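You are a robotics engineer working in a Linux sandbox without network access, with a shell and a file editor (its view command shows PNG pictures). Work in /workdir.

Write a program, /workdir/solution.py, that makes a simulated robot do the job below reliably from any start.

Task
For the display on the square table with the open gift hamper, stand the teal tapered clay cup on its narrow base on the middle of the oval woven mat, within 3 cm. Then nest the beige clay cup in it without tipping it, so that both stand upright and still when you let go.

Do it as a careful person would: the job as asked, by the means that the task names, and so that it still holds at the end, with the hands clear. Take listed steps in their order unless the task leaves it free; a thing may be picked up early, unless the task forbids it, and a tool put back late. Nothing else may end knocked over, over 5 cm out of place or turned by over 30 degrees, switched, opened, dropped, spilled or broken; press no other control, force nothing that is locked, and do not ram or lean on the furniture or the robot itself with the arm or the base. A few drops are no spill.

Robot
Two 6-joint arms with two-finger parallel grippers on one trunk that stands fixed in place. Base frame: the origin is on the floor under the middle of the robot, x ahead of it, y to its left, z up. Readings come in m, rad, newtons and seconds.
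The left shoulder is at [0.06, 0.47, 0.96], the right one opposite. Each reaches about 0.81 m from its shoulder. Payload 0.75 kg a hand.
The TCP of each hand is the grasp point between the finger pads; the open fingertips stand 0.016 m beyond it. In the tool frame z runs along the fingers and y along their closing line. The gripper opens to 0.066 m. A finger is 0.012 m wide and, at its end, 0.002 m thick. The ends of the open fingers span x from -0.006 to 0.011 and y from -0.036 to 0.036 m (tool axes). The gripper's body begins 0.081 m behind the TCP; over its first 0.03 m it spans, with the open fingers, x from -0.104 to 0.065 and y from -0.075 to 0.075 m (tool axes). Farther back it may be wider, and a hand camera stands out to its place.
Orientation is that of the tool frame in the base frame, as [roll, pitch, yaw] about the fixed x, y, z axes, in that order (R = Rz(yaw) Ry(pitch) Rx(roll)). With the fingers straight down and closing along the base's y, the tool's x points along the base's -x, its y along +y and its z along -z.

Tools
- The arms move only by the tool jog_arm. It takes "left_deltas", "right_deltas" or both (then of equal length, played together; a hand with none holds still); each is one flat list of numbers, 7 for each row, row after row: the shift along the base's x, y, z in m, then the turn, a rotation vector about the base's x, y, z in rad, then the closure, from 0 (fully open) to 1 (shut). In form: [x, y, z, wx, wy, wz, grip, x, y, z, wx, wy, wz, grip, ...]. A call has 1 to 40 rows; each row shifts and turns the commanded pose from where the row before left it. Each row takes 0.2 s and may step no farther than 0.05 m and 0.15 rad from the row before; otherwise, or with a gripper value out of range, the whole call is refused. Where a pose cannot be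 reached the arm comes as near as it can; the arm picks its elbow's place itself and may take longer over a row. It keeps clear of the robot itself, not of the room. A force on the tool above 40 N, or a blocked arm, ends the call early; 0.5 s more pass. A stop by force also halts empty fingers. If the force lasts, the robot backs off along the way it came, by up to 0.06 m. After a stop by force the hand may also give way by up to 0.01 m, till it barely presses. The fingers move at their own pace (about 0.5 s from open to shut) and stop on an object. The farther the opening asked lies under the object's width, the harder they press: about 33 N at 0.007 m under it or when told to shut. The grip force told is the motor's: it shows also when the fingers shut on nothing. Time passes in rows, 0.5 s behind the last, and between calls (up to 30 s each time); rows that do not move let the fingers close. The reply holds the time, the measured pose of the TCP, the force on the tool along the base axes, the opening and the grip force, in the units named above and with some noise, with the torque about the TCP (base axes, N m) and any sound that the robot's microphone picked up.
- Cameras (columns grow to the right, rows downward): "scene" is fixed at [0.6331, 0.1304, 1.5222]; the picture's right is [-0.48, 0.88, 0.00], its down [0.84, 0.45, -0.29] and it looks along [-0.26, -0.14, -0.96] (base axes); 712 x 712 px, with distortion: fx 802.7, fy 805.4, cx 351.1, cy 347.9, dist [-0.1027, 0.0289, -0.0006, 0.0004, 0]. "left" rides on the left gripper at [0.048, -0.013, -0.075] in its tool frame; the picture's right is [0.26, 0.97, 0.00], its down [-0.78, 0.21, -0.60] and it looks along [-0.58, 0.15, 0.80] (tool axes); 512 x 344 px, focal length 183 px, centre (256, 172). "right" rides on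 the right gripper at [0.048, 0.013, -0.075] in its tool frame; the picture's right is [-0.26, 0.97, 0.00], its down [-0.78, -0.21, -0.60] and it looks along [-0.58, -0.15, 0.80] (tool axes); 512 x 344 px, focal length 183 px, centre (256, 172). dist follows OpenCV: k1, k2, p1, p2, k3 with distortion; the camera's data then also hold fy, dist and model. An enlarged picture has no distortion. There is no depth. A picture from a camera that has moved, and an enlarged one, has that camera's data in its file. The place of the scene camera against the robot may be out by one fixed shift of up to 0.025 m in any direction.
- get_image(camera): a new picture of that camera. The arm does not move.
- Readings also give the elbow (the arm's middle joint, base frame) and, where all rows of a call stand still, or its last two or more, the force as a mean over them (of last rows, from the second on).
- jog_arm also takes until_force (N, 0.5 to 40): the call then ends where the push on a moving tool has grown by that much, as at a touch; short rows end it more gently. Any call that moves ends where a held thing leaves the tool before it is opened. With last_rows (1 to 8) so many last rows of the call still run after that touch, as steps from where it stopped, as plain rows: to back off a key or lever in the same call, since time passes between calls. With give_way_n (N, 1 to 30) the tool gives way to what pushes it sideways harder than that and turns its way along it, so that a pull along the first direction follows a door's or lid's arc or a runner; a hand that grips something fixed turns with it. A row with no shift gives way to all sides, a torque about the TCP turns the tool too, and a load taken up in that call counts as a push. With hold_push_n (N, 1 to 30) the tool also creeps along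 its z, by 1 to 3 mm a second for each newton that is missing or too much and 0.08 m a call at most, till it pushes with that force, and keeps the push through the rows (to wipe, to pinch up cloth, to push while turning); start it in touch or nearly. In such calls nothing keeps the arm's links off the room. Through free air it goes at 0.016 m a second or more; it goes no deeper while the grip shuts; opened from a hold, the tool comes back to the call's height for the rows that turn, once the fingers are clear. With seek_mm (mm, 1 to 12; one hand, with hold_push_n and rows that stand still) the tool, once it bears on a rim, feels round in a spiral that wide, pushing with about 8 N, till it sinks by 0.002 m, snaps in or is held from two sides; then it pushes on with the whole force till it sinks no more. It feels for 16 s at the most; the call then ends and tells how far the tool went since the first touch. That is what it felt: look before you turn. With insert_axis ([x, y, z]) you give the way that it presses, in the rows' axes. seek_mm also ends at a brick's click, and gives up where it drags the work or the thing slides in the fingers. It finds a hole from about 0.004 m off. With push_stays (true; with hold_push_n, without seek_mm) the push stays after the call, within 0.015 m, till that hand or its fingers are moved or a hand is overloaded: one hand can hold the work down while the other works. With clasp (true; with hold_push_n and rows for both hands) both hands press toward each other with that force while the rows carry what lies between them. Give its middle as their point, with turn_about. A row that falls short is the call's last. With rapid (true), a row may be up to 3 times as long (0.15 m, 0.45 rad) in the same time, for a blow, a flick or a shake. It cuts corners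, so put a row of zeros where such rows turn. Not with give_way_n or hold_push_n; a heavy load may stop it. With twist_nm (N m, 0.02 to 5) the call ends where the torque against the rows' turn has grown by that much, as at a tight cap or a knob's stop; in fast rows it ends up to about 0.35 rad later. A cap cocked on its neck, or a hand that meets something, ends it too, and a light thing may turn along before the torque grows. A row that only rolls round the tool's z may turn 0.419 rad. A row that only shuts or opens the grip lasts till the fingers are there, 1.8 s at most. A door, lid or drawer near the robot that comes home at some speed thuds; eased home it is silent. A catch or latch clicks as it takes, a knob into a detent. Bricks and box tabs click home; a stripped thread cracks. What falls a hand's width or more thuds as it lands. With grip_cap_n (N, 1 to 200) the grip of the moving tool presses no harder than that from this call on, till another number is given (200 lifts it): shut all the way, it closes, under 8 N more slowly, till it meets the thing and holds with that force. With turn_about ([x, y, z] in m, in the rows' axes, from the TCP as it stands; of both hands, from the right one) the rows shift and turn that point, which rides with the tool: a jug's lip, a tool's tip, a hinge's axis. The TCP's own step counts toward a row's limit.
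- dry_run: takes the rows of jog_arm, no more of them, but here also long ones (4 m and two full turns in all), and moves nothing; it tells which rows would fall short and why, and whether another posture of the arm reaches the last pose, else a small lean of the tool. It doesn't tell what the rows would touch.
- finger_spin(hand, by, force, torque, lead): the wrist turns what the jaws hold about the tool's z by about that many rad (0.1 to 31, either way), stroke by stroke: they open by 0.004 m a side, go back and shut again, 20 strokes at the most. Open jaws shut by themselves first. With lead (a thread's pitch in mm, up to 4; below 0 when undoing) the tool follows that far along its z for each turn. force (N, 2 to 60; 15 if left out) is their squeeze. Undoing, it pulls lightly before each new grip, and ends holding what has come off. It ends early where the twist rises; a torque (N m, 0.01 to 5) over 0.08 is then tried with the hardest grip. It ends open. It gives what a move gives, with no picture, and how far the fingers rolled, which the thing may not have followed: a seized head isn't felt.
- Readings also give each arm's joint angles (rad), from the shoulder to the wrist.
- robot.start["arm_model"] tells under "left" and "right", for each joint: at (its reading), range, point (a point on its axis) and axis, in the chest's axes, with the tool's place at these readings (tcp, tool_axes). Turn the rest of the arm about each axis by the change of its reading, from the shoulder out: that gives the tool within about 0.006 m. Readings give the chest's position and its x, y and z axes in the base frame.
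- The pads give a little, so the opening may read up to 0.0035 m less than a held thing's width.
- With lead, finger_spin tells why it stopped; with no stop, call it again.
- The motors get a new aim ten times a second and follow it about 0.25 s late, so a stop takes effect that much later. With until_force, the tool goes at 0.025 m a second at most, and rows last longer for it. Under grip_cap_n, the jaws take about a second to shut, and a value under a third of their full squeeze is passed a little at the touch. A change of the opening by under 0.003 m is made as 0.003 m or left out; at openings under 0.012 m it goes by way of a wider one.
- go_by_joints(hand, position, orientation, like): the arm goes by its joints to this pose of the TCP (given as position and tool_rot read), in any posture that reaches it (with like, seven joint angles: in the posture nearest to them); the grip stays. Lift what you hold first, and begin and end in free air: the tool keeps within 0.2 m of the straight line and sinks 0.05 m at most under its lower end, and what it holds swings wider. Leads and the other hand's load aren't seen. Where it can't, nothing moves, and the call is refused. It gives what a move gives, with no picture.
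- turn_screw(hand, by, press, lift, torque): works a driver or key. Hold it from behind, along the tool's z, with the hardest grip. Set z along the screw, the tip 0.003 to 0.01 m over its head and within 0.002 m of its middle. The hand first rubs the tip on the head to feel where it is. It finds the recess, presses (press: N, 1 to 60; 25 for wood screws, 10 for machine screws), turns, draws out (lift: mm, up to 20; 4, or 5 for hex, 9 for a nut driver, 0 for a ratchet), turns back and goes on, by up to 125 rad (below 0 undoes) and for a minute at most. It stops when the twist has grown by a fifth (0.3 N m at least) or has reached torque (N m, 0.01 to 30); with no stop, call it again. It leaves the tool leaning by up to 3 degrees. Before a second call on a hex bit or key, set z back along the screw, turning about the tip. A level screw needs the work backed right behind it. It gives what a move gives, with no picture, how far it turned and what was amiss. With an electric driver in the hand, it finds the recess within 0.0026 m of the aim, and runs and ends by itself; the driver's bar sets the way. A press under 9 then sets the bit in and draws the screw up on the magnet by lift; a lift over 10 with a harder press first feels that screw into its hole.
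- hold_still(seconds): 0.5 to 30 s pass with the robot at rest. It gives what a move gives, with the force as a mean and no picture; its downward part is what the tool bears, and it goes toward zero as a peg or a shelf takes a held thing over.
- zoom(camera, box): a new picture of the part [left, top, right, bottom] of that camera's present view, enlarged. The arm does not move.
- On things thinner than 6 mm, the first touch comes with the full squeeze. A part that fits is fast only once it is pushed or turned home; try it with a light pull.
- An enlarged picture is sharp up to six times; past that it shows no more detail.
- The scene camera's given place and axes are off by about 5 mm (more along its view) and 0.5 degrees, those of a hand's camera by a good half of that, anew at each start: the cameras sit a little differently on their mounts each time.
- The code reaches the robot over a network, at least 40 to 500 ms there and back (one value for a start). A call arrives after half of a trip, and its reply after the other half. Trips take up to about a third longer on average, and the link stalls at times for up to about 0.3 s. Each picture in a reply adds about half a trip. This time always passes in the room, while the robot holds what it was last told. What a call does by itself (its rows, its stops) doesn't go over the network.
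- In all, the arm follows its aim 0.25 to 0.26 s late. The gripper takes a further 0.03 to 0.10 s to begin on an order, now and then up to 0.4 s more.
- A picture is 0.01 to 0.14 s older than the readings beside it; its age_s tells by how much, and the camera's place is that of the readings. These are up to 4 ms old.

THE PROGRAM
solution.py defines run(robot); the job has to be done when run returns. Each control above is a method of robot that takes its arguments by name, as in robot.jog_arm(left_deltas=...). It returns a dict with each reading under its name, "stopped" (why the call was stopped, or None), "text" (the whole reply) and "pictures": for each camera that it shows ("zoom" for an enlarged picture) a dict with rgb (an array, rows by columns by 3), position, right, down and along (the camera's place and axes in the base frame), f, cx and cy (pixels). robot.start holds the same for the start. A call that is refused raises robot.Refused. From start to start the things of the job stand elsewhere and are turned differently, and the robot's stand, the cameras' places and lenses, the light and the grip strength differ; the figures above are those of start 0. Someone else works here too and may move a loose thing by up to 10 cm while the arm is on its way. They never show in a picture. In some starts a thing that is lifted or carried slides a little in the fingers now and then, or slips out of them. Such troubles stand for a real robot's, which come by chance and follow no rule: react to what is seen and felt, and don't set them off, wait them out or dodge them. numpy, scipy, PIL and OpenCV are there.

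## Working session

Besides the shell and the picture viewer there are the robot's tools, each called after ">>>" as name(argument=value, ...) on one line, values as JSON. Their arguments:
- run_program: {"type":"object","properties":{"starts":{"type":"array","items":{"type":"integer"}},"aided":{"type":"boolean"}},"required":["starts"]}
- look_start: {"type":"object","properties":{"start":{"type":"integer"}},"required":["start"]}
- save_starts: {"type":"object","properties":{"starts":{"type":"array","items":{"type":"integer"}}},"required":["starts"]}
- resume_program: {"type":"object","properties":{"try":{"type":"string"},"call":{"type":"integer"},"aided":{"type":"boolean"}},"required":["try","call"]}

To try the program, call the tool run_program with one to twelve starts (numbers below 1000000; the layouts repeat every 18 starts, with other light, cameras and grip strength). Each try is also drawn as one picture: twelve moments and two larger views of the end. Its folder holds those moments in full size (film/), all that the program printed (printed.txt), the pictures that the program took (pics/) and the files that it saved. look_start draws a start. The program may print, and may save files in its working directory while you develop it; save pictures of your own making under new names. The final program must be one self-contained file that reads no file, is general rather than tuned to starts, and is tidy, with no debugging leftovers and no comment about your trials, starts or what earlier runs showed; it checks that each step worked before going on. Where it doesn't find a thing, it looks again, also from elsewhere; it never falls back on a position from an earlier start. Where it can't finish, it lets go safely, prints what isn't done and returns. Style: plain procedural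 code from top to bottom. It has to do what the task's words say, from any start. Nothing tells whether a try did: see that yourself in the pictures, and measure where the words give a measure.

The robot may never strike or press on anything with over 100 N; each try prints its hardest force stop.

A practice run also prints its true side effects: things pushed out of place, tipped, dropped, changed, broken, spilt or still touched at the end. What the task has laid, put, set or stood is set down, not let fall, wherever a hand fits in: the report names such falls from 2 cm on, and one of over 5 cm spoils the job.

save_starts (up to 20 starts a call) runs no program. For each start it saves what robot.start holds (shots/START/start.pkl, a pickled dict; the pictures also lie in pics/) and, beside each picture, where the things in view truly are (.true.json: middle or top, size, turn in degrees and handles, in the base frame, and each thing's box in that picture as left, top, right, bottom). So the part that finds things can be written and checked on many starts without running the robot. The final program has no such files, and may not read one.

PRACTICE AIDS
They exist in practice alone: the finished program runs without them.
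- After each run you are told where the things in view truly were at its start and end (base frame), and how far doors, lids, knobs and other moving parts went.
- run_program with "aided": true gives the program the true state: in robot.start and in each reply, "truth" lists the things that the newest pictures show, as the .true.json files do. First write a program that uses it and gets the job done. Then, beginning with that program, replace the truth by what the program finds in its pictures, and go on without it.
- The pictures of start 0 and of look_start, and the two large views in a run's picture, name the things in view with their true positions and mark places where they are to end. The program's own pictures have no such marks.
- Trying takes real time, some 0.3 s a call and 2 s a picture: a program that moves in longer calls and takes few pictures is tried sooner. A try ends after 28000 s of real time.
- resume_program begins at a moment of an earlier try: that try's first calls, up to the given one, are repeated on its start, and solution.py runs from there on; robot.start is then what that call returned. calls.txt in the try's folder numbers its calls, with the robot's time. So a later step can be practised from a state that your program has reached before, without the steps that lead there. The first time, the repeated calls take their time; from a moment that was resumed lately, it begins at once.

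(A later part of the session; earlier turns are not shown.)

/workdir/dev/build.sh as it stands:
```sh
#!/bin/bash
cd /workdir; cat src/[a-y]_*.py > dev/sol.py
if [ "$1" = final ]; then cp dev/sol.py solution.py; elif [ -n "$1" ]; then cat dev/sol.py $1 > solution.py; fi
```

```bash
cd /workdir && awk '/\*\* rise 43/{f=1} f' runs/026_start174/log.txt | cut -c1-190 | sed 's/deg \[[^]]*\] //' | head -150
```

```text
  ** rise 43.0/3.3°
#307 401.0s l 11 rows d=[-184.  -19.   29.] -> [0.1371, 0.1876, 0.9676] err [  1.   4. -13.] F [1.7, -2.2, -8.3] w 0.0435/0N 
    plan beige ('cost 0.09', 'left', (1.0), array([ 14., -96.]), 'turn 0', [[0.417, 0.024, 0.778], [0.417, 0.024, 0.778], [0.417, 0.024, 0.778]])
#308 405.5s l 14 rows d=[ 263. -144.  -10.] -> [0.3995, 0.0429, 0.9605] err [-1. -1.  3.] F [-14.7, 15.3, -3.8] w 0.0435/0N 
#309 get_image left
    look turn [-0.5  0.2  0.1] (145) joint [-0.5  0.2  0.1] place [ 1.  1. -0.] => skew [-0.5 -2.8 -0.4] shift [-16. -15.  -0.]
    plan beige ('cost 0.13', 'left', (1.0), array([ 14., -96.]), 'turn 0', [[0.417, 0.024, 0.778], [0.417, 0.024, 0.778], [0.417, 0.024, 0.778]])
#310 409.4s l 5 rows d=[  -1.   -0. -125.] -> [0.3997, 0.0435, 0.8404] err [1. 1. 5.] F [3.1, -1.8, 6.1] w 0.0435/0N 
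#311 get_image left
    look turn [-0.   0.2 -0.4] (135) joint [-0.1  0.3 -0.4] place [ 2. -1. -1.] => skew [-0.6 -2.5 -0.8] shift [-14. -16.  -1.]
    spot beige standing rim [0.4194 0.0234 0.7465] moved [ 2.3 -0.7 -3.5] tilt [-4.9  3.8] val 0.79 seen 1.00 sharp 1.02 tint 0.77
#312 412.1s l 2 rows d=[ -0.  -1. -39.] -> [0.3965, 0.0417, 0.8] err [-3. -1. -1.] F [1.8, -1.7, 4.7] w 0.0435/0N 
#313 get_image left
    look turn [-0.  0. -0.] (139) => skew [-0.6 -2.5 -0.8] shift [-14. -16.  -1.]
    spot beige standing rim [0.4199 0.0227 0.7475] moved [ 0.5 -0.7  1. ] tilt [-6.1  0.4] val 0.73 seen 0.87 sharp 1.15 tint 0.69
#314 414.6s l 2 rows d=[  4.  -0. -24.] -> [0.4018, 0.042, 0.7766] err [2. 1. 1.] F [2.1, -1.9, 4.9] w 0.0435/0N 
#315 get_image left
    look turn [-0.2 -0.1  0.2] (117) => skew [-0.7 -2.5 -0.7] shift [-14. -16.  -1.]
    spot beige near rim [0.421  0.0217 0.7467] moved [ 1.1 -1.  -0.9] tilt [-5.4 -0.4] val 0.65 seen 0.80 sharp 1.27 tint 0.69
#316 417.3s l 3 rows d=[ -0.  -2. -31.] -> [0.3998, 0.0429, 0.7425] err [-2.  3. -3.] F [-9.7, 12.1, 6.9] w 0.0435/0N 
#317 418.3s l 1 rows d=[ 2. -3.  0.] -> [0.4025, 0.0397, 0.7422] err [ 1. -1. -0.] F [-11.6, 11.8, 4.3] w 0.0435/0N 
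#318 get_image left
    look turn [ 0.2 -0.2 -0.8] (92) => skew [-0.6 -2.6 -1. ] shift [-14. -16.  -1.]
    spot beige near rim [0.4237 0.0213 0.7479] moved [ 2.7 -0.4  1.2] tilt [-4.6  0.4] val 0.50 seen 0.73 sharp 0.98 tint 0.61
  ** beige:l14
#319 420.4s l 1 rows d=[ 1.  0. -4.] -> [0.4021, 0.0399, 0.7394] err [-2. -0.  1.] F [-10.1, 11.3, 5.6] w 0.0435/0N 
#320 421.4s l 1 rows d=[ 2.  0. -2.] -> [0.4018, 0.0392, 0.7365] err [-2. -1. -1.] F [-10.2, 10.2, 6.5] w 0.0435/0N 
#321 422.6s l 1 rows d=[2. 1. 0.] -> [0.4045, 0.0393, 0.7365] err [ 1. -1.  0.] F [-2.5, 2.6, 3.4] w 0.0435/0N 
#322 424.0s l 2 rows d=[0. 0. 0.] -> [0.4047, 0.0396, 0.7361] err [ 0.  0. -0.] F [-3.5, 3.9, 4.2] w 0.0043/33N 
#323 425.2s l 2 rows d=[-1. -2.  4.] -> [0.4039, 0.0404, 0.7388] err [ 0.  3. -1.] F [-11.6, 14.1, 3.1] w 0.0043/33N 
#324 426.5s l 1 rows d=[-0. -3.  4.] -> [0.4047, 0.0378, 0.7415] err [ 1.  0. -1.] F [-11.5, 13.7, 2.3] w 0.0043/33N 
#325 427.5s l 1 rows d=[-1. -0.  4.] -> [0.4037, 0.0382, 0.7435] err [-0.  1. -2.] F [-10.4, 13.3, 1.3] w 0.0043/33N 
#326 428.6s l 1 rows d=[ 0. -1.  4.] -> [0.4039, 0.0379, 0.7435] err [ 0.  0. -4.] F [3.2, -2.1, -0.5] w 0.0043/34N 
#327 429.7s l 1 rows d=[-0. -0.  4.] -> [0.4017, 0.0381, 0.7411] err [-2.  0. -6.] F [10.0, -12.8, -5.6] w 0.0043/33N 
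#328 430.9s l 1 rows d=[ 2. -0.  4.] -> [0.4016, 0.0391, 0.7409] err [-2.  1. -4.] F [4.7, -3.1, -7.0] w 0.0043/33N 
#329 432.0s l 1 rows d=[ 2. -1.  4.] -> [0.4023, 0.0386, 0.7416] err [-2.  1. -3.] F [-2.6, 3.0, -7.7] w 0.0043/33N 
#330 433.3s l 1 rows d=[ 2. -1.  4.] -> [0.4033, 0.038, 0.7435] err [-1.  0. -2.] F [5.0, -6.0, -9.7] w 0.0043/33N 
#331 434.3s l 1 rows d=[ 1. -0.  4.] -> [0.4049, 0.0372, 0.7466] err [ 1. -0. -1.] F [5.2, -7.9, -9.0] w 0.0043/33N 
#332 435.3s l 1 rows d=[-1.  0.  4.] -> [0.4056, 0.0363, 0.7521] err [ 2. -1.  1.] F [9.0, -10.6, -10.6] w 0.0043/33N 
#333 436.4s l 1 rows d=[-2.  1.  4.] -> [0.4057, 0.0378, 0.7576] err [2. 0. 2.] F [10.8, -11.5, -10.2] w 0.0043/33N 
#334 437.4s l 1 rows d=[-2. -0.  1.] -> [0.4027, 0.0404, 0.7571] err [-1.  3. -2.] F [2.2, -3.4, -10.6] w 0.0043/33N 
#335 438.5s l 1 rows d=[ 1. -3.  2.] -> [0.4024, 0.039, 0.7578] err [-1.  1. -1.] F [6.6, -7.4, -8.8] w 0.0043/33N 
#336 439.6s l 1 rows d=[ 1. -1.  1.] -> [0.4032, 0.0365, 0.7601] err [-1. -1.  1.] F [-2.2, 2.0, -8.4] w 0.0043/33N 
#337 441.7s l 6 rows d=[ 3. 11. -1.] -> [0.408, 0.0441, 0.7684] err [ 1. -4. 10.] F [-7.8, 6.8, -3.8] w 0.0043/33N 
#338 442.8s l 1 rows d=[ -1.   4. -10.] -> [0.4094, 0.0437, 0.7693] err [ 3. -4. 10.] F [1.6, -2.8, 0.3] w 0.0043/33N 
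#339 443.9s l 1 rows d=[ -3.   4. -10.] -> [0.4088, 0.0455, 0.7663] err [ 2. -2.  7.] F [2.2, -3.1, 3.7] w 0.0043/33N 
#340 444.9s l 1 rows d=[-2.  2. -7.] -> [0.4069, 0.0484, 0.7583] err [ 0.  0. -1.] F [2.2, -3.2, 3.4] w 0.0043/33N 
#341 get_image left
    look turn [ 0.4 -0.4  0.4] (61) => skew [-0.6 -2.6 -1. ] shift [-14. -16.   1.]
#341 no-beige-held
  ** #341 slide+13
    spot beige slid rim [0.4181 0.0244 0.7836] moved [-5.5  5.9 13.1] tilt [ 0.6 -4.9] val 0.50 seen 0.34 sharp 0.98 tint 0.77
#342 447.8s l 2 rows d=[ 3. -7. -4.] -> [0.409, 0.0456, 0.7506] err [-1.  4. -4.] F [-14.7, 13.0, 2.7] w 0.0043/33N 
#343 448.9s l 1 rows d=[ 1. -4. -4.] -> [0.4097, 0.0431, 0.7462] err [-0.  1. -0.] F [-13.1, 13.5, 4.9] w 0.0043/33N 
#344 449.9s l 1 rows d=[ 0. -1. -4.] -> [0.4123, 0.0398, 0.7445] err [ 2. -2.  2.] F [-0.1, 1.5, 3.0] w 0.0043/33N 
#345 451.0s l 1 rows d=[-2.  2. -4.] -> [0.4122, 0.0405, 0.7428] err [ 2. -1.  2.] F [3.3, -1.2, 3.4] w 0.0043/32N 
#346 452.0s l 1 rows d=[-2.  1. -4.] -> [0.4102, 0.0422, 0.7379] err [ 0.  0. -1.] F [3.6, -2.4, 3.7] w 0.0043/33N 
#347 453.0s l 1 rows d=[-0. -0. -4.] -> [0.4093, 0.043, 0.7334] err [-1.  1. -0.] F [-0.6, 1.3, 3.7] w 0.0043/33N 
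#348 454.1s l 1 rows d=[ 1. -1. -2.] -> [0.4086, 0.0431, 0.7312] err [-2.  1.  0.] F [-13.0, 14.2, 7.7] w 0.0043/33N 
#349 455.7s l 4 rows d=[  2.  -1. -10.] -> [0.4112, 0.0388, 0.7277] err [ 1. -3.  7.] F [-7.5, 8.8, 12.9] w 0.0043/33N 
#350 get_image left
    LOWERED aim [0.4234 0.0181 0.707 ] high 43.9
  ** in44
#351 458.6s l 2 rows d=[0. 0. 0.] -> [0.4115, 0.0383, 0.7277] err [ 0. -1.  0.] F [5.8, -4.4, -1.5] w 0.0302/0N 
#352 get_image left
    look turn [ 0.4 -0.4  0.6] (75) => skew [-0.6 -2.6 -0.9] shift [-14. -16.   1.]
    spot beige released rim [0.4264 0.0146 0.7484] moved [ 3.  -3.5  1.9] tilt [-0.2  1.8] val 0.57 seen 0.62 sharp 1.11 tint 0.62
  ** rel41/2°
#353 460.7s l 1 rows d=[ 0. -0.  4.] -> [0.4108, 0.0398, 0.7231] err [-1.  2. -9.] F [-14.5, 13.6, 5.4] w 0.0302/0N 
#354 462.0s l 1 rows d=[ 1. -2.  4.] -> [0.4104, 0.0386, 0.7235] err [-1.  0. -4.] F [0.5, -0.2, 2.0] w 0.0302/0N 
#355 463.0s l 1 rows d=[ 1. -0.  4.] -> [0.4109, 0.0387, 0.7237] err [-1.  1. -4.] F [-11.1, 11.5, 1.6] w 0.0302/0N 
#356 464.1s l 1 rows d=[ 1. -1.  4.] -> [0.4112, 0.0394, 0.7232] err [-1.  1. -5.] F [11.8, -10.6, -3.1] w 0.0302/0N 
#357 465.1s l 1 rows d=[ 1. -1.  4.] -> [0.4103, 0.0407, 0.7213] err [-2.  3. -6.] F [14.6, -14.5, -7.1] w 0.0302/0N 
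#358 466.2s l 1 rows d=[ 2. -3.  4.] -> [0.4098, 0.0402, 0.7218] err [-2.  2. -4.] F [1.3, -2.1, -6.1] w 0.0302/0N 
#359 467.3s l 1 rows d=[ 2. -2.  4.] -> [0.4119, 0.0372, 0.7259] err [ 0. -1.  0.] F [-3.0, 2.9, -5.7] w 0.0302/0N 
#360 468.4s l 1 rows d=[-0.  1.  4.] -> [0.4133, 0.0362, 0.7303] err [ 1. -2.  0.] F [14.6, -14.9, -8.6] w 0.0302/0N 
#361 469.4s l 1 rows d=[-1.  2.  4.] -> [0.4117, 0.038, 0.7336] err [-0. -0. -1.] F [15.7, -15.6, -9.9] w 0.0302/0N 
#362 470.4s l 1 rows d=[0. 0. 3.] -> [0.4107, 0.0393, 0.7338] err [-1.  1. -2.] F [3.3, -4.0, -9.4] w 0.0302/0N 
#363 471.5s l 1 rows d=[ 1. -1.  2.] -> [0.4126, 0.0389, 0.7376] err [1. 1. 1.] F [8.4, -7.6, -7.3] w 0.0302/0N 
#364 473.4s l 2 rows d=[0. 0. 0.] -> [0.4131, 0.0389, 0.7382] err [1. 0. 1.] F [4.7, -5.1, -2.4] w 0.0038/34N 
#365 474.5s l 1 rows d=[-2.  1.  4.] -> [0.412, 0.0391, 0.7404] err [ 1. -1. -2.] F [14.0, -12.6, -11.0] w 0.0038/33N 
#366 475.7s l 1 rows d=[-1.  1.  4.] -> [0.4111, 0.0387, 0.7444] err [ 0. -1.  0.] F [15.6, -14.8, -10.9] w 0.0038/33N 
#367 476.8s l 1 rows d=[-0.  1.  4.] -> [0.4074, 0.0418, 0.7454] err [-4.  2. -3.] F [-1.5, -0.8, -10.5] w 0.0038/33N 
#368 477.9s l 1 rows d=[ 4. -2.  4.] -> [0.41, 0.0393, 0.7489] err [-1. -0. -0.] F [2.3, -2.2, -9.8] w 0.0038/33N 
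#369 479.0s l 1 rows d=[1. 0. 4.] -> [0.4128, 0.037, 0.7559] err [ 2. -3.  3.] F [15.2, -15.9, -9.6] w 0.0038/33N 
#370 480.0s l 1 rows d=[-2.  3.  3.] -> [0.4118, 0.0384, 0.7591] err [ 1. -1.  0.] F [12.9, -13.1, -9.6] w 0.0038/34N 
#371 481.4s l 3 rows d=[-2. -3. -0.] -> [0.4127, 0.0384, 0.7592] err [3. 3. 0.] F [17.5, -16.3, -9.3] w 0.0038/32N 
#372 482.5s l 1 rows d=[-3. -3. -0.] -> [0.4102, 0.0363, 0.7596] err [0. 1. 1.] F [7.6, -6.4, -7.3] w 0.0038/33N 
#373 get_image left
    look turn [0.1 0.1 0. ] (107) => skew [-0.6 -2.6 -0.9] shift [-14. -16.   1.]
    spot beige held rim [0.4252 0.0169 0.7718] moved [ 0.9 -0.2  0. ] tilt [-0.9  1.3] val 0.61 seen 0.40 sharp 1.10 tint 0.72
#374 484.7s l 1 rows d=[-1. -0. -4.] -> [0.4098, 0.0347, 0.7593] err [ 0. -1.  4.] F [9.9, -9.6, -6.3] w 0.0038/33N 
#375 485.8s l 1 rows d=[-0.  1. -4.] -> [0.41, 0.0347, 0.7576] err [ 0. -1.  2.] F [12.5, -13.1, -6.0] w 0.0038/33N 
#376 486.9s l 1 rows d=[-0.  1. -4.] -> [0.4102, 0.0361, 0.7576] err [1. 0. 4.] F [-2.0, 3.7, -3.1] w 0.0038/33N 
#377 487.9s l 1 rows d=[-1. -0. -4.] -> [0.4105, 0.0356, 0.7578] err [ 1. -0.  4.] F [-5.6, 6.5, -0.8] w 0.0038/33N 
#378 489.0s l 1 rows d=[-1.  0. -4.] -> [0.4099, 0.0348, 0.7582] err [ 0. -1.  4.] F [-13.5, 13.0, 2.6] w 0.0038/34N 
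#379 490.0s l 1 rows d=[-0.  1. -4.] -> [0.4101, 0.0339, 0.7585] err [ 1. -2.  4.] F [1.2, -1.4, 3.5] w 0.0038/33N 
#380 491.1s l 1 rows d=[-1.  2. -4.] -> [0.4095, 0.0356, 0.7549] err [-0. -0.  0.] F [-9.0, 9.2, 3.4] w 0.0038/33N 
#381 492.3s l 1 rows d=[ 0.  0. -4.] -> [0.4087, 0.0365, 0.7508] err [-1.  1. -0.] F [-8.1, 6.8, 4.1] w 0.0038/33N 
#382 493.3s l 1 rows d=[ 1. -1. -4.] -> [0.4086, 0.0369, 0.7468] err [-1.  1.  0.] F [-10.3, 10.0, 4.7] w 0.0038/33N 
#383 494.3s l 1 rows d=[ 1. -1. -4.] -> [0.4096, 0.0351, 0.7439] err [ 0. -1.  1.] F [-7.9, 7.3, 5.3] w 0.0038/33N 
#384 495.4s l 1 rows d=[-0.  1. -3.] -> [0.4106, 0.0344, 0.7436] err [ 1. -2.  2.] F [-15.0, 13.6, 7.8] w 0.0038/33N 
#385 496.4s l 1 rows d=[-1.  2. -2.] -> [0.4107, 0.0343, 0.7435] err [ 1. -2.  2.] F [-1.7, 0.1, 7.8] w 0.0038/33N 
#386 497.5s l 1 rows d=[-1.  2. -2.] -> [0.4105, 0.0347, 0.7432] err [ 1. -1.  2.] F [-9.2, 7.3, 8.8] w 0.0038/33N 
#387 498.6s l 1 rows d=[-1.  1. -2.] -> [0.4106, 0.035, 0.7427] err [ 1. -1.  2.] F [2.0, -2.9, 9.1] w 0.0038/33N 
#388 499.7s l 1 rows d=[-1.  1. -2.] -> [0.4105, 0.0353, 0.7423] err [ 1. -1.  1.] F [-5.8, 5.6, 9.8] w 0.0038/33N 
#389 500.7s l 1 rows d=[-1.  1. -1.] -> [0.4108, 0.0356, 0.7426] err [ 1. -0.  1.] F [-11.7, 10.4, 11.2] w 0.0038/33N 
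#390 502.4s l 4 rows d=[ -1.   0. -11.] -> [0.4118, 0.0343, 0.7404] err [ 2. -2.  9.] F [-6.1, 3.3, 18.2] w 0.0041/33N 
#391 get_image left
    LOWERED aim [0.4243 0.0163 0.707 ] high 46.3
  ** in46
#392 504.4s l 2 rows d=[0. 0. 0.] -> [0.407, 0.0408, 0.7213] err [ -5.   7. -19.] F [-5.3, 4.1, 4.2] w 0.0302/0N 
#393 get_image left
    look turn [0.1 0.  0.2] (66) => skew [-0.6 -2.6 -0.9] shift [-14. -16.   1.]
    spot beige released rim [0.4257 0.0142 0.7509] moved [ 1.4 -2.1  4.4] tilt [-0.2 -1.4] val 0.49 seen 0.52 sharp 0.93 tint 0.80
  ** rel44/1°
#394 506.5s l 1 rows d=[ 5. -8.  4.] -> [0.4111, 0.0362, 0.7231] err [-1.  3. -2.] F [-12.9, 13.9, 5.3] w 0.0302/0N 
#395 507.5s l 1 rows d=[ 1. -3.  4.] -> [0.4134, 0.034, 0.7267] err [ 1.  1. -0.] F [-9.9, 11.7, 5.0] w 0.0302/0N 
#396 508.5s l 1 rows d=[-1. -1.  4.] -> [0.4124, 0.033, 0.7264] err [ 0.  0. -4.] F [1.3, -0.6, 2.7] w 0.0302/0N 
#397 509.6s l 1 rows d=[-0. -0.  4.] -> [0.4117, 0.0326, 0.7262] err [-1. -0. -4.] F [2.2, -2.5, -2.4] w 0.0302/0N 
#398 510.7s l 1 rows d=[1. 0. 4.] -> [0.41, 0.0336, 0.7251] err [-2.  1. -5.] F [11.3, -11.8, -5.4] w 0.0302/0N 
#399 511.7s l 1 rows d=[ 2. -1.  4.] -> [0.4098, 0.0339, 0.7248] err [-3.  1. -4.] F [13.8, -14.4, -6.7] w 0.0302/0N 
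#400 512.8s l 1 rows d=[ 3. -1.  4.] -> [0.4105, 0.0345, 0.7246] err [-2.  2. -4.] F [2.2, -3.3, -7.3] w 0.0302/0N 
#401 513.9s l 1 rows d=[ 2. -2.  4.] -> [0.4122, 0.0338, 0.7273] err [-0.  1. -1.] F [-2.4, 3.2, -6.8] w 0.0302/0N 
#402 514.9s l 1 rows d=[ 0. -1.  4.] -> [0.4139, 0.0314, 0.733] err [ 2. -2.  2.] F [16.6, -18.3, -8.6] w 0.0302/0N 
#403 516.0s l 1 rows d=[-2.  2.  4.] -> [0.4145, 0.0332, 0.7374] err [2. 0. 0.] F [13.9, -14.3, -10.2] w 0.0302/0N 
#404 517.0s l 1 rows d=[-2. -0.  2.] -> [0.4128, 0.0343, 0.7385] err [ 0.  1. -1.] F [10.0, -9.6, -9.6] w 0.0302/0N 
#405 518.5s l 2 rows d=[0. 0. 0.] -> [0.4135, 0.0332, 0.7423] err [ 1. -1.  4.] F [14.2, -13.5, -0.7] w 0.0032/33N 
#406 519.5s l 1 rows d=[-3.  2.  4.] -> [0.4086, 0.0371, 0.7425] err [-2.  1. -4.] F [16.1, -16.2, -4.0] w 0.0032/33N 
#407 520.6s l 1 rows d=[ 2. -1.  4.] -> [0.4089, 0.037, 0.7428] err [-1.  1. -4.] F [15.5, -15.0, -10.8] w 0.0029/33N 
#408 521.8s l 1 rows d=[ 1. -1.  4.] -> [0.4111, 0.0357, 0.7471] err [1. 0. 0.] F [15.3, -15.1, -11.4] w 0.0029/33N 
#409 522.9s l 1 rows d=[-1. -0.  4.] -> [0.4094, 0.0361, 0.7512] err [-1.  0.  0.] F [2.3, -2.5, -10.3] w 0.0029/34N 
#410 524.0s l 1 rows d=[ 1. -0.  4.] -> [0.4093, 0.0356, 0.7537] err [-1. -0. -1.] F [0.4, 0.0, -9.5] w 0.0029/33N 
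#411 525.0s l 1 rows d=[1. 0. 4.] -> [0.4105, 0.0344, 0.7573] err [ 0. -1. -0.] F [0.0, 0.5, -10.0] w 0.0029/33N 
#412 526.1s l 1 rows d=[-0.  1.  2.] -> [0.4127, 0.0345, 0.7618] err [ 2. -1.  3.] F [12.6, -12.0, -9.7] w 0.0029/33N 
#413 528.2s l 6 rows d=[-2. -8. -3.] -> [0.4109, 0.0271, 0.7602] err [0. 0. 1.] F [14.8, -16.6, -9.6] w 0.0029/33N 
#414 get_image left
    look turn [ 0.  -0.3  0. ] (101) => skew [-0.6 -2.6 -0.9] shift [-14. -16.   1.]
    spot beige held rim [0.4248 0.0193 0.7687] moved [-0.6  2.9 -3.9] tilt [-4.   1.8] val 0.57 seen 0.45 sharp 1.15 tint 0.73
#415 530.7s l 2 rows d=[ 1. -3. -4.] -> [0.4135, 0.0226, 0.77] err [ 2. -2. 14.] F [-8.7, 11.6, -0.6] w 0.0029/33N 
#416 531.8s l 1 rows d=[-2.  2. -4.] -> [0.4135, 0.0224, 0.7731] err [ 2. -2.  7.] F [-10.8, 14.8, 2.2] w 0.0029/33N 
#417 532.8s l 1 rows d=[-2.  2. -4.] -> [0.4107, 0.0234, 0.7704] err [-1. -1.  1.] F [-10.9, 13.1, 3.5] w 0.0029/32N 
#418 533.9s l 1 rows d=[ 1.  1. -4.] -> [0.4107, 0.0238, 0.7672] err [-1. -1.  1.] F [-6.7, 6.8, 4.2] w 0.0029/32N 
#419 534.9s l 1 rows d=[ 1.  1. -4.] -> [0.4114, 0.0233, 0.7651] err [-0. -1.  2.] F [0.0, -1.1, 3.8] w 0.0029/33N 
#420 535.9s l 1 rows d=[ 0.  1. -4.] -> [0.4121, 0.0231, 0.7614] err [ 1. -1.  0.] F [1.6, -1.1, 3.6] w 0.0029/33N 
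#421 537.0s l 1 rows d=[-1.  1. -4.] -> [0.4118, 0.0243, 0.757] err [ 0. -0. -0.] F [-2.6, 3.1, 4.0] w 0.0029/33N 
#422 538.0s l 1 rows d=[-0.  0. -4.] -> [0.4105, 0.0254, 0.7535] err [-1.  1.  0.] F [-3.8, 1.8, 4.5] w 0.0029/33N 
#423 539.1s l 1 rows d=[ 1. -1. -4.] -> [0.41, 0.0254, 0.7493] err [-1.  1. -0.] F [-13.1, 13.6, 7.4] w 0.0029/33N 
#424 540.2s l 1 rows d=[ 1. -1. -4.] -> [0.4128, 0.0225, 0.7488] err [ 1. -2.  4.] F [-7.8, 6.7, 8.9] w 0.0029/33N 
#425 541.3s l 1 rows d=[-1.  2. -4.] -> [0.4126, 0.022, 0.7485] err [ 1. -2.  4.] F [-13.2, 14.0, 10.0] w 0.0029/32N 
```

```bash
cd /workdir && awk '/^#425 /{f=1} f' runs/026_start174/log.txt | cut -c1-170 | sed 's/deg \[[^]]*\] //' | grep -v " 1 rows d=\[[^]]*4\.\]" | head -90; ls runs/026_start174/pics | tail -32 | grep png | tr '\n' ' '
```

```text
#427 544.1s l 5 rows d=[ -1.   3. -14.] -> [0.414, 0.0184, 0.7462] err [ 3. -6. 12.] F [-0.7, -5.5, 21.5] w 0.0032/33N 
#428 get_image left
    LOWERED aim [0.425  0.0161 0.707 ] high 49.4
  ** in49
#429 546.1s l 2 rows d=[0. 0. 0.] -> [0.4112, 0.0297, 0.7234] err [ -3.  11. -23.] F [-3.4, 3.1, 5.2] w 0.0302/0N 
#430 get_image left
    look turn [ 0.4 -0.5 -0.4] (64) => skew [-0.5 -2.7 -1. ] shift [-14. -16.   1.]
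    spot beige released rim [0.4287 0.0122 0.7572] moved [ 3.6 -3.9 10.7] tilt [-2.  -0.9] val 0.54 seen 0.54 sharp 1.16 tint 0.76
  ** rel50/2°
#431 548.4s l 2 rows d=[  5. -11.   4.] -> [0.4163, 0.0223, 0.7255] err [ 0.  4. -2.] F [-13.2, 16.5, 5.2] w 0.0302/0N 
#442 560.3s l 1 rows d=[-3.  0.  2.] -> [0.417, 0.0193, 0.745] err [ 1.  1. -0.] F [14.3, -16.0, -9.8] w 0.0302/0N 
#443 561.8s l 2 rows d=[0. 0. 0.] -> [0.4154, 0.0198, 0.7459] err [-2.  1.  1.] F [15.9, -18.2, -2.0] w 0.0032/34N 
#448 567.3s l 1 rows d=[ 2. -2.  2.] -> [0.4129, 0.0223, 0.7599] err [0. 0. 1.] F [-1.5, 1.4, -8.7] w 0.0029/34N 
#449 568.4s l 1 rows d=[ 0. -2. -1.] -> [0.4156, 0.0221, 0.7605] err [2. 1. 2.] F [0.4, 2.0, -6.6] w 0.0029/34N 
#450 569.4s l 1 rows d=[-2. -1. -2.] -> [0.4163, 0.019, 0.761] err [ 3. -2.  2.] F [14.5, -16.5, -7.5] w 0.0029/33N 
#451 570.5s l 1 rows d=[-3.  2. -2.] -> [0.4144, 0.0195, 0.7603] err [ 1. -1.  1.] F [13.8, -15.7, -8.3] w 0.0029/32N 
#452 get_image left
    look turn [-0.2 -0.2 -0.3] (121) => skew [-0.6 -2.7 -1. ] shift [-14. -16.   1.]
    spot beige held rim [0.4286 0.0131 0.7727] moved [1.1 0.5 0.1] tilt [-2.1  1.2] val 0.67 seen 0.46 sharp 1.08 tint 0.68
#464 585.5s l 5 rows d=[ -2.   2. -13.] -> [0.4149, 0.0176, 0.7434] err [ 2. -3. 13.] F [-13.4, 15.2, 18.9] w 0.0032/33N 
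#465 get_image left
    LOWERED aim [0.4264 0.0139 0.707 ] high 49.9
  ** in50
#466 587.5s l 2 rows d=[0. 0. 0.] -> [0.4111, 0.0232, 0.7258] err [ -4.   6. -18.] F [-1.7, 1.2, 4.8] w 0.0302/0N 
#467 get_image left
    look turn [-0.5  0.1 -0.3] (62) => skew [-0.6 -2.7 -1. ] shift [-14. -16.   1.]
    spot beige released rim [0.4302 0.0111 0.7572] moved [ 3.9 -2.8 10.7] tilt [-1.2 -0.6] val 0.59 seen 0.57 sharp 1.14 tint 0.71
  ** rel50/1°
#479 601.3s l 1 rows d=[ 0. -0.  2.] -> [0.4157, 0.0184, 0.7437] err [-1.  2. -2.] F [0.1, 2.0, -8.0] w 0.0302/0N 
#480 602.4s l 1 rows d=[ 1. -2.  2.] -> [0.4161, 0.0175, 0.7453] err [-1.  1.  0.] F [0.9, -2.3, -6.0] w 0.0302/0N 
#481 603.9s l 2 rows d=[0. 0. 0.] -> [0.4164, 0.0166, 0.7466] err [ 0. -1.  1.] F [4.3, -5.7, -1.8] w 0.0029/32N 
#485 608.1s l 1 rows d=[-0. -1.  1.] -> [0.414, 0.0199, 0.7608] err [ 0. -0.  2.] F [13.5, -16.5, -8.9] w 0.0029/33N 
#486 609.1s l 1 rows d=[ 0. -1. -2.] -> [0.4149, 0.0206, 0.7611] err [1. 2. 2.] F [2.3, -1.8, -6.6] w 0.0029/33N 
#487 610.2s l 1 rows d=[-1. -2. -2.] -> [0.4148, 0.0182, 0.7631] err [ 1. -0.  4.] F [-4.7, 8.3, -4.7] w 0.0029/33N 
#489 612.3s l 1 rows d=[-2.  3. -7.] -> [0.4158, 0.0154, 0.7663] err [ 2. -3.  7.] F [2.8, -3.3, 0.9] w 0.0029/33N 
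#490 get_image left
    look turn [ 0.1 -0.1 -0.3] (104) => skew [-0.6 -2.7 -1. ] shift [-14. -16.   1.]
    spot beige held rim [0.4301 0.0109 0.7781] moved [ 0.9  0.9 -0.5] tilt [-2.3  0. ] val 0.70 seen 0.48 sharp 1.02 tint 0.66
#500 624.7s l 5 rows d=[ -1.   2. -13.] -> [0.4158, 0.0141, 0.7442] err [ 2. -4. 12.] F [-9.2, 9.7, 18.9] w 0.0032/33N 
#501 get_image left
    LOWERED aim [0.4276 0.0133 0.707 ] high 49.6
  ** in50
#502 626.7s l 2 rows d=[0. 0. 0.] -> [0.4102, 0.0208, 0.7226] err [ -6.   7. -22.] F [1.6, -3.9, 3.3] w 0.0302/0N 
#503 get_image left
    look turn [-0.4  0.3 -0.4] (55) => skew [-0.6 -2.7 -1.1] shift [-14. -16.   1.]
    spot beige released rim [0.431  0.0099 0.7571] moved [ 3.3 -3.4 10.6] tilt [-0.7 -1.5] val 0.56 seen 0.53 sharp 1.13 tint 0.66
  ** rel50/2°
#516 641.3s l 1 rows d=[0. 1. 2.] -> [0.4186, 0.0125, 0.746] err [ 0. -1.  1.] F [14.6, -18.7, -8.3] w 0.0302/0N 
#517 643.0s l 2 rows d=[0. 0. 0.] -> [0.4186, 0.0129, 0.7466] err [0. 0. 1.] F [5.8, -7.6, -2.0] w 0.0032/33N 
#522 648.5s l 2 rows d=[ 0. -2. -1.] -> [0.4169, 0.0138, 0.7661] err [ 1. -1.  7.] F [-5.4, 6.8, -5.0] w 0.0032/33N 
#523 649.6s l 1 rows d=[-1.  1. -7.] -> [0.4185, 0.011, 0.7698] err [ 2. -3. 11.] F [-10.6, 14.8, -0.2] w 0.0032/33N 
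#524 650.7s l 1 rows d=[ -2.   3. -11.] -> [0.4184, 0.0113, 0.7683] err [ 2. -3.  9.] F [-3.3, 5.1, 2.8] w 0.0032/33N 
#525 651.8s l 1 rows d=[-2.  3. -9.] -> [0.4154, 0.015, 0.7568] err [-1.  1. -2.] F [-8.4, 12.3, 3.4] w 0.0032/33N 
#526 get_image left
    look turn [ 0.3  0.5 -0.5] (103) => skew [-0.6 -2.6 -1.1] shift [-14. -16.   1.]
    spot beige held rim [0.428  0.0147 0.7686] moved [-0.3  1.6 -0.3] tilt [-0.2 -0.4] val 0.66 seen 0.48 sharp 1.16 tint 0.62
#531 658.1s l 1 rows d=[-1.  2. -2.] -> [0.4171, 0.0114, 0.7444] err [ 1. -1.  2.] F [-4.5, 6.9, 5.0] w 0.0032/34N 
#532 659.2s l 1 rows d=[-1.  1. -2.] -> [0.417, 0.0113, 0.7442] err [ 1. -1.  2.] F [7.7, -10.7, 6.8] w 0.0032/33N 
#533 660.2s l 1 rows d=[-1.  1. -2.] -> [0.4163, 0.0124, 0.7443] err [-0. -0.  2.] F [-6.6, 8.1, 7.6] w 0.0032/33N 
#534 661.3s l 1 rows d=[ 0.  0. -2.] -> [0.4162, 0.0126, 0.7443] err [-0. -0.  2.] F [-8.3, 11.9, 8.8] w 0.0032/33N 
#535 662.4s l 1 rows d=[ 0.  0. -2.] -> [0.4162, 0.0126, 0.7442] err [-0. -0.  2.] F [-3.9, 4.0, 10.9] w 0.0032/33N 
#536 663.4s l 1 rows d=[ 0.  0. -2.] -> [0.4162, 0.0125, 0.7442] err [-0. -0.  2.] F [-5.6, 5.5, 13.6] w 0.0032/33N 
#537 665.0s l 4 rows d=[  0.   0. -12.] -> [0.4173, 0.0093, 0.7425] err [ 1. -3. 10.] F [-10.1, 13.6, 22.1] w 0.0032/33N 
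#538 get_image left
    LOWERED aim [0.429  0.0124 0.707 ] high 47.3
  ** in47
#539 667.2s l 2 rows d=[0. 0. 0.] -> [0.4128, 0.0167, 0.7208] err [ -5.   7. -22.] F [2.4, -5.0, 4.0] w 0.0302/0N 
#540 get_image left
    look turn [-0.4  0.1 -0.2] (52) => skew [-0.6 -2.6 -1.1] shift [-14. -16.   1.]
    spot beige released rim [0.43   0.0106 0.7551] moved [ 1.  -1.8  8.6] tilt [-0.5 -2.8] val 0.63 seen 0.57 sharp 1.16 tint 0.63
  ** rel48/3°
#541 669.9s l 4 rows d=[ 0.  0. 50.] -> [0.4087, 0.0229, 0.745] err [ -4.   6. -26.] F [12.5, -18.2, -9.8] w 0.0302/0N 
#542 671.2s l 2 rows d=[ 4. -6. 26.] -> [0.4116, 0.0196, 0.7665] err [-1.  3. -4.] F [-1.2, 1.5, -8.3] w 0.0302/0N 
#543 672.6s l 2 rows d=[0. 0. 0.] -> [0.4112, 0.0188, 0.7674] err [-0. -1.  1.] F [2.7, -4.5, -7.3] w 0.0444/0N 
#544 677.0s l 18 rows d=[-275.  165.  214.] -> [0.1432, 0.1762, 1.0015] err [ 7. -8. 21.] F [1.7, -1.3, -7.3] w 0.0444/0N 
#545 get_image scene
#546 zoom scene
#546 no-teal-mapping
#547 zoom scene
#547 no-teal-mapping
#548 zoom scene
    spot beige mapping rim [0.4304 0.0088 0.7518] moved [-14.1   5.   35.8] tilt [0.3 1.9] val 0.78 seen 1.00 sharp 1.23 tint 0.53
  ** S
    survey {'hamper': [0.655, -0.014, -1.778], 'carton': [0.527, -0.23, 0.65], 'holder': [0.359, -0.084, 0.0], 'mat': [0.414, 0.014, 0.79]} {'beige': [0.432, 0.008, 0.746
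#549 686.8s l 12 rows d=[180.  29. -56.] -> [0.3214, 0.2024, 0.9589] err [-2. -2. 13.] F [0.2, -1.1, 6.4] w 0.0444/0N 
#550 get_image left
    look turn [ 0.6 -0.4  0.8] (259) joint [ 0.6 -0.4  0.8] place [-2.  1.  2.] => skew [-0.  -3.  -0.3] shift [-17. -15.   2.]
#551 zoom left
    spot beige nested rim [0.4263 0.0115 0.75  ] moved [-5.8  3.4  3.5] tilt [-0.4 -0.2] val 1.19 seen 1.00 sharp 1.47 tint 0.55
  ** rise 33.0/0.4°
474_left.png 497_left.png 510_left.png 512_left.png 536_left.png 548_left.png 550_left.png 573_left.png 586_left.png 588_left.png 593_scene.png 594_zoom.png 595_zoom.png 596_zoom.png 598_left.png 599_zoom.png 
```

```bash
cd /workdir && python - <<'E'
import cv2,numpy as np
ims=[cv2.imread(f'runs/026_start174/pics/{n}_left.png') for n in (573,586,588,550)]
for im,n in zip(ims,('held','lowered','released','released before')): cv2.putText(im,n,(8,24),0,0.7,(255,255,255),2)
cv2.imwrite('view/z.png',cv2.resize(np.vstack([np.hstack(ims[:2]),np.hstack(ims[2:])]),None,fx=1.3,fy=1.3))
E
```

```text
(no output)
```

View /workdir/view/z.png

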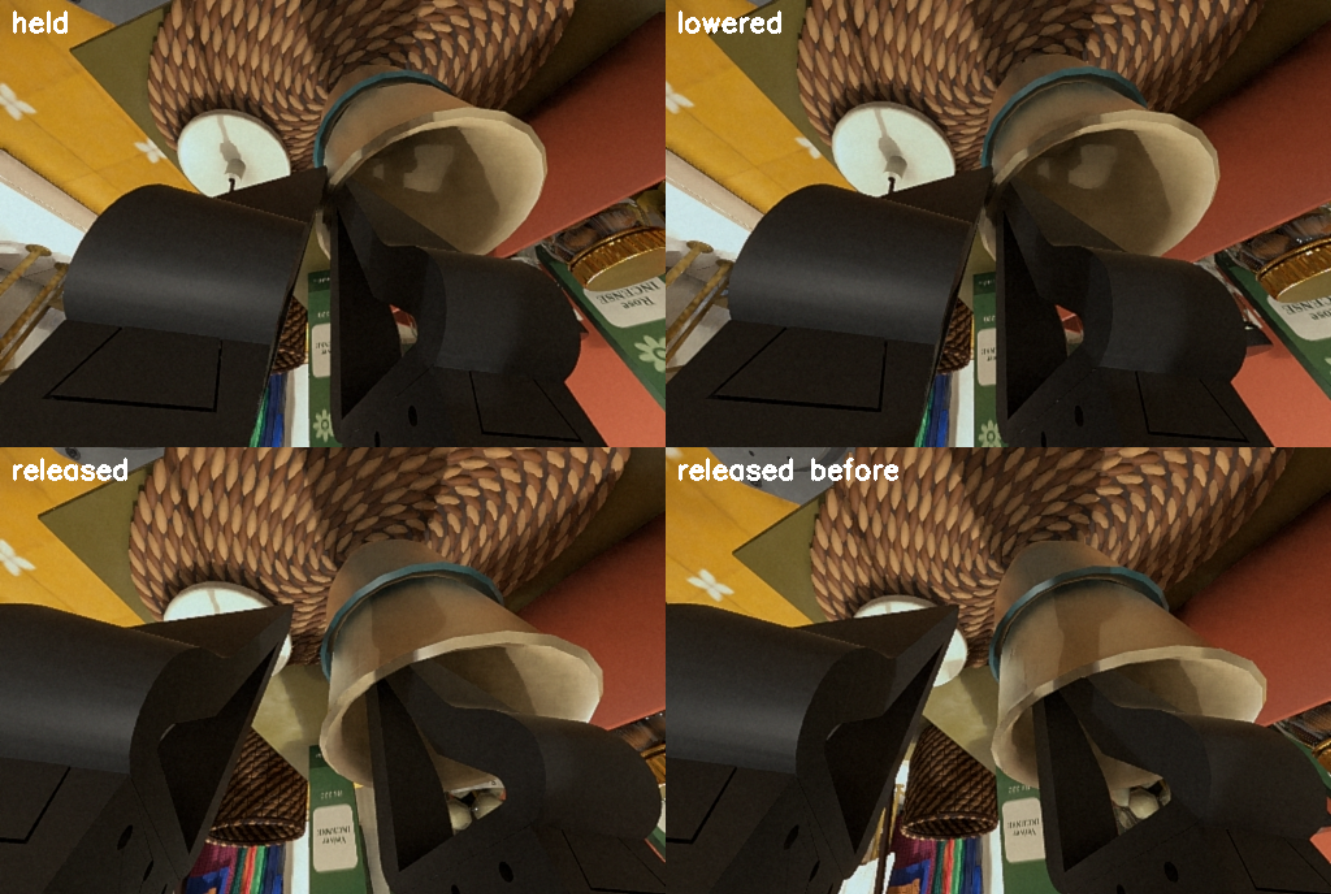

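```bash
cd /workdir && cp -r src src_026 && bash dev/build.sh final && wc -l solution.py && python - <<'E'
import ast,re
src=open('solution.py').read(); t=ast.parse(src)
top=[]
for n in t.body:
    if isinstance(n,ast.FunctionDef): top.append(n.name)
    elif isinstance(n,ast.Assign): top+= [x.id for x in n.targets if isinstance(x,ast.Name)]
    elif isinstance(n,(ast.Import,ast.ImportFrom)): top+=[(a.asname or a.name) for a in n.names]
loads={n.id for n in ast.walk(t) if isinstance(n,ast.Name) and isinstance(n.ctx,ast.Load)}
print('unused top:',[n for n in top if n not in loads])
import builtins
for f in [n for n in t.body if isinstance(n,ast.FunctionDef)]:
    st={n.id for n in ast.walk(f) if isinstance(n,ast.Name) and isinstance(n.ctx,ast.Store)}|{a.arg for g in ast.walk(f) if isinstance(g,(ast.FunctionDef,ast.Lambda)) for a in g.args.args+([g.args.vararg] if g.args.vararg else [])}|{g.name for g in ast.walk(f) if isinstance(g,ast.FunctionDef) and g is not f}|{h.name for h in ast.walk(f) if isinstance(h,ast.ExceptHandler) and h.name}
    ld={n.id for n in ast.walk(f) if isinstance(n,ast.Name) and isinstance(n.ctx,ast.Load)}
    u=st-ld-{'_'}; und=ld-st-set(top)-set(dir(builtins))
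    if u or und: print(f.name,'unused',u,'undefined',und)
print([l for l in src.split('\n') if re.search(r'open\(|truth|pickle|trial|debug|TODO|start \d|print\(',l)])
E
```

```text
1350 solution.py
unused top: ['run']
['    print("Not done: " + lacking if lacking else "Done: the cups stand nested on the middle of the mat.")']
```

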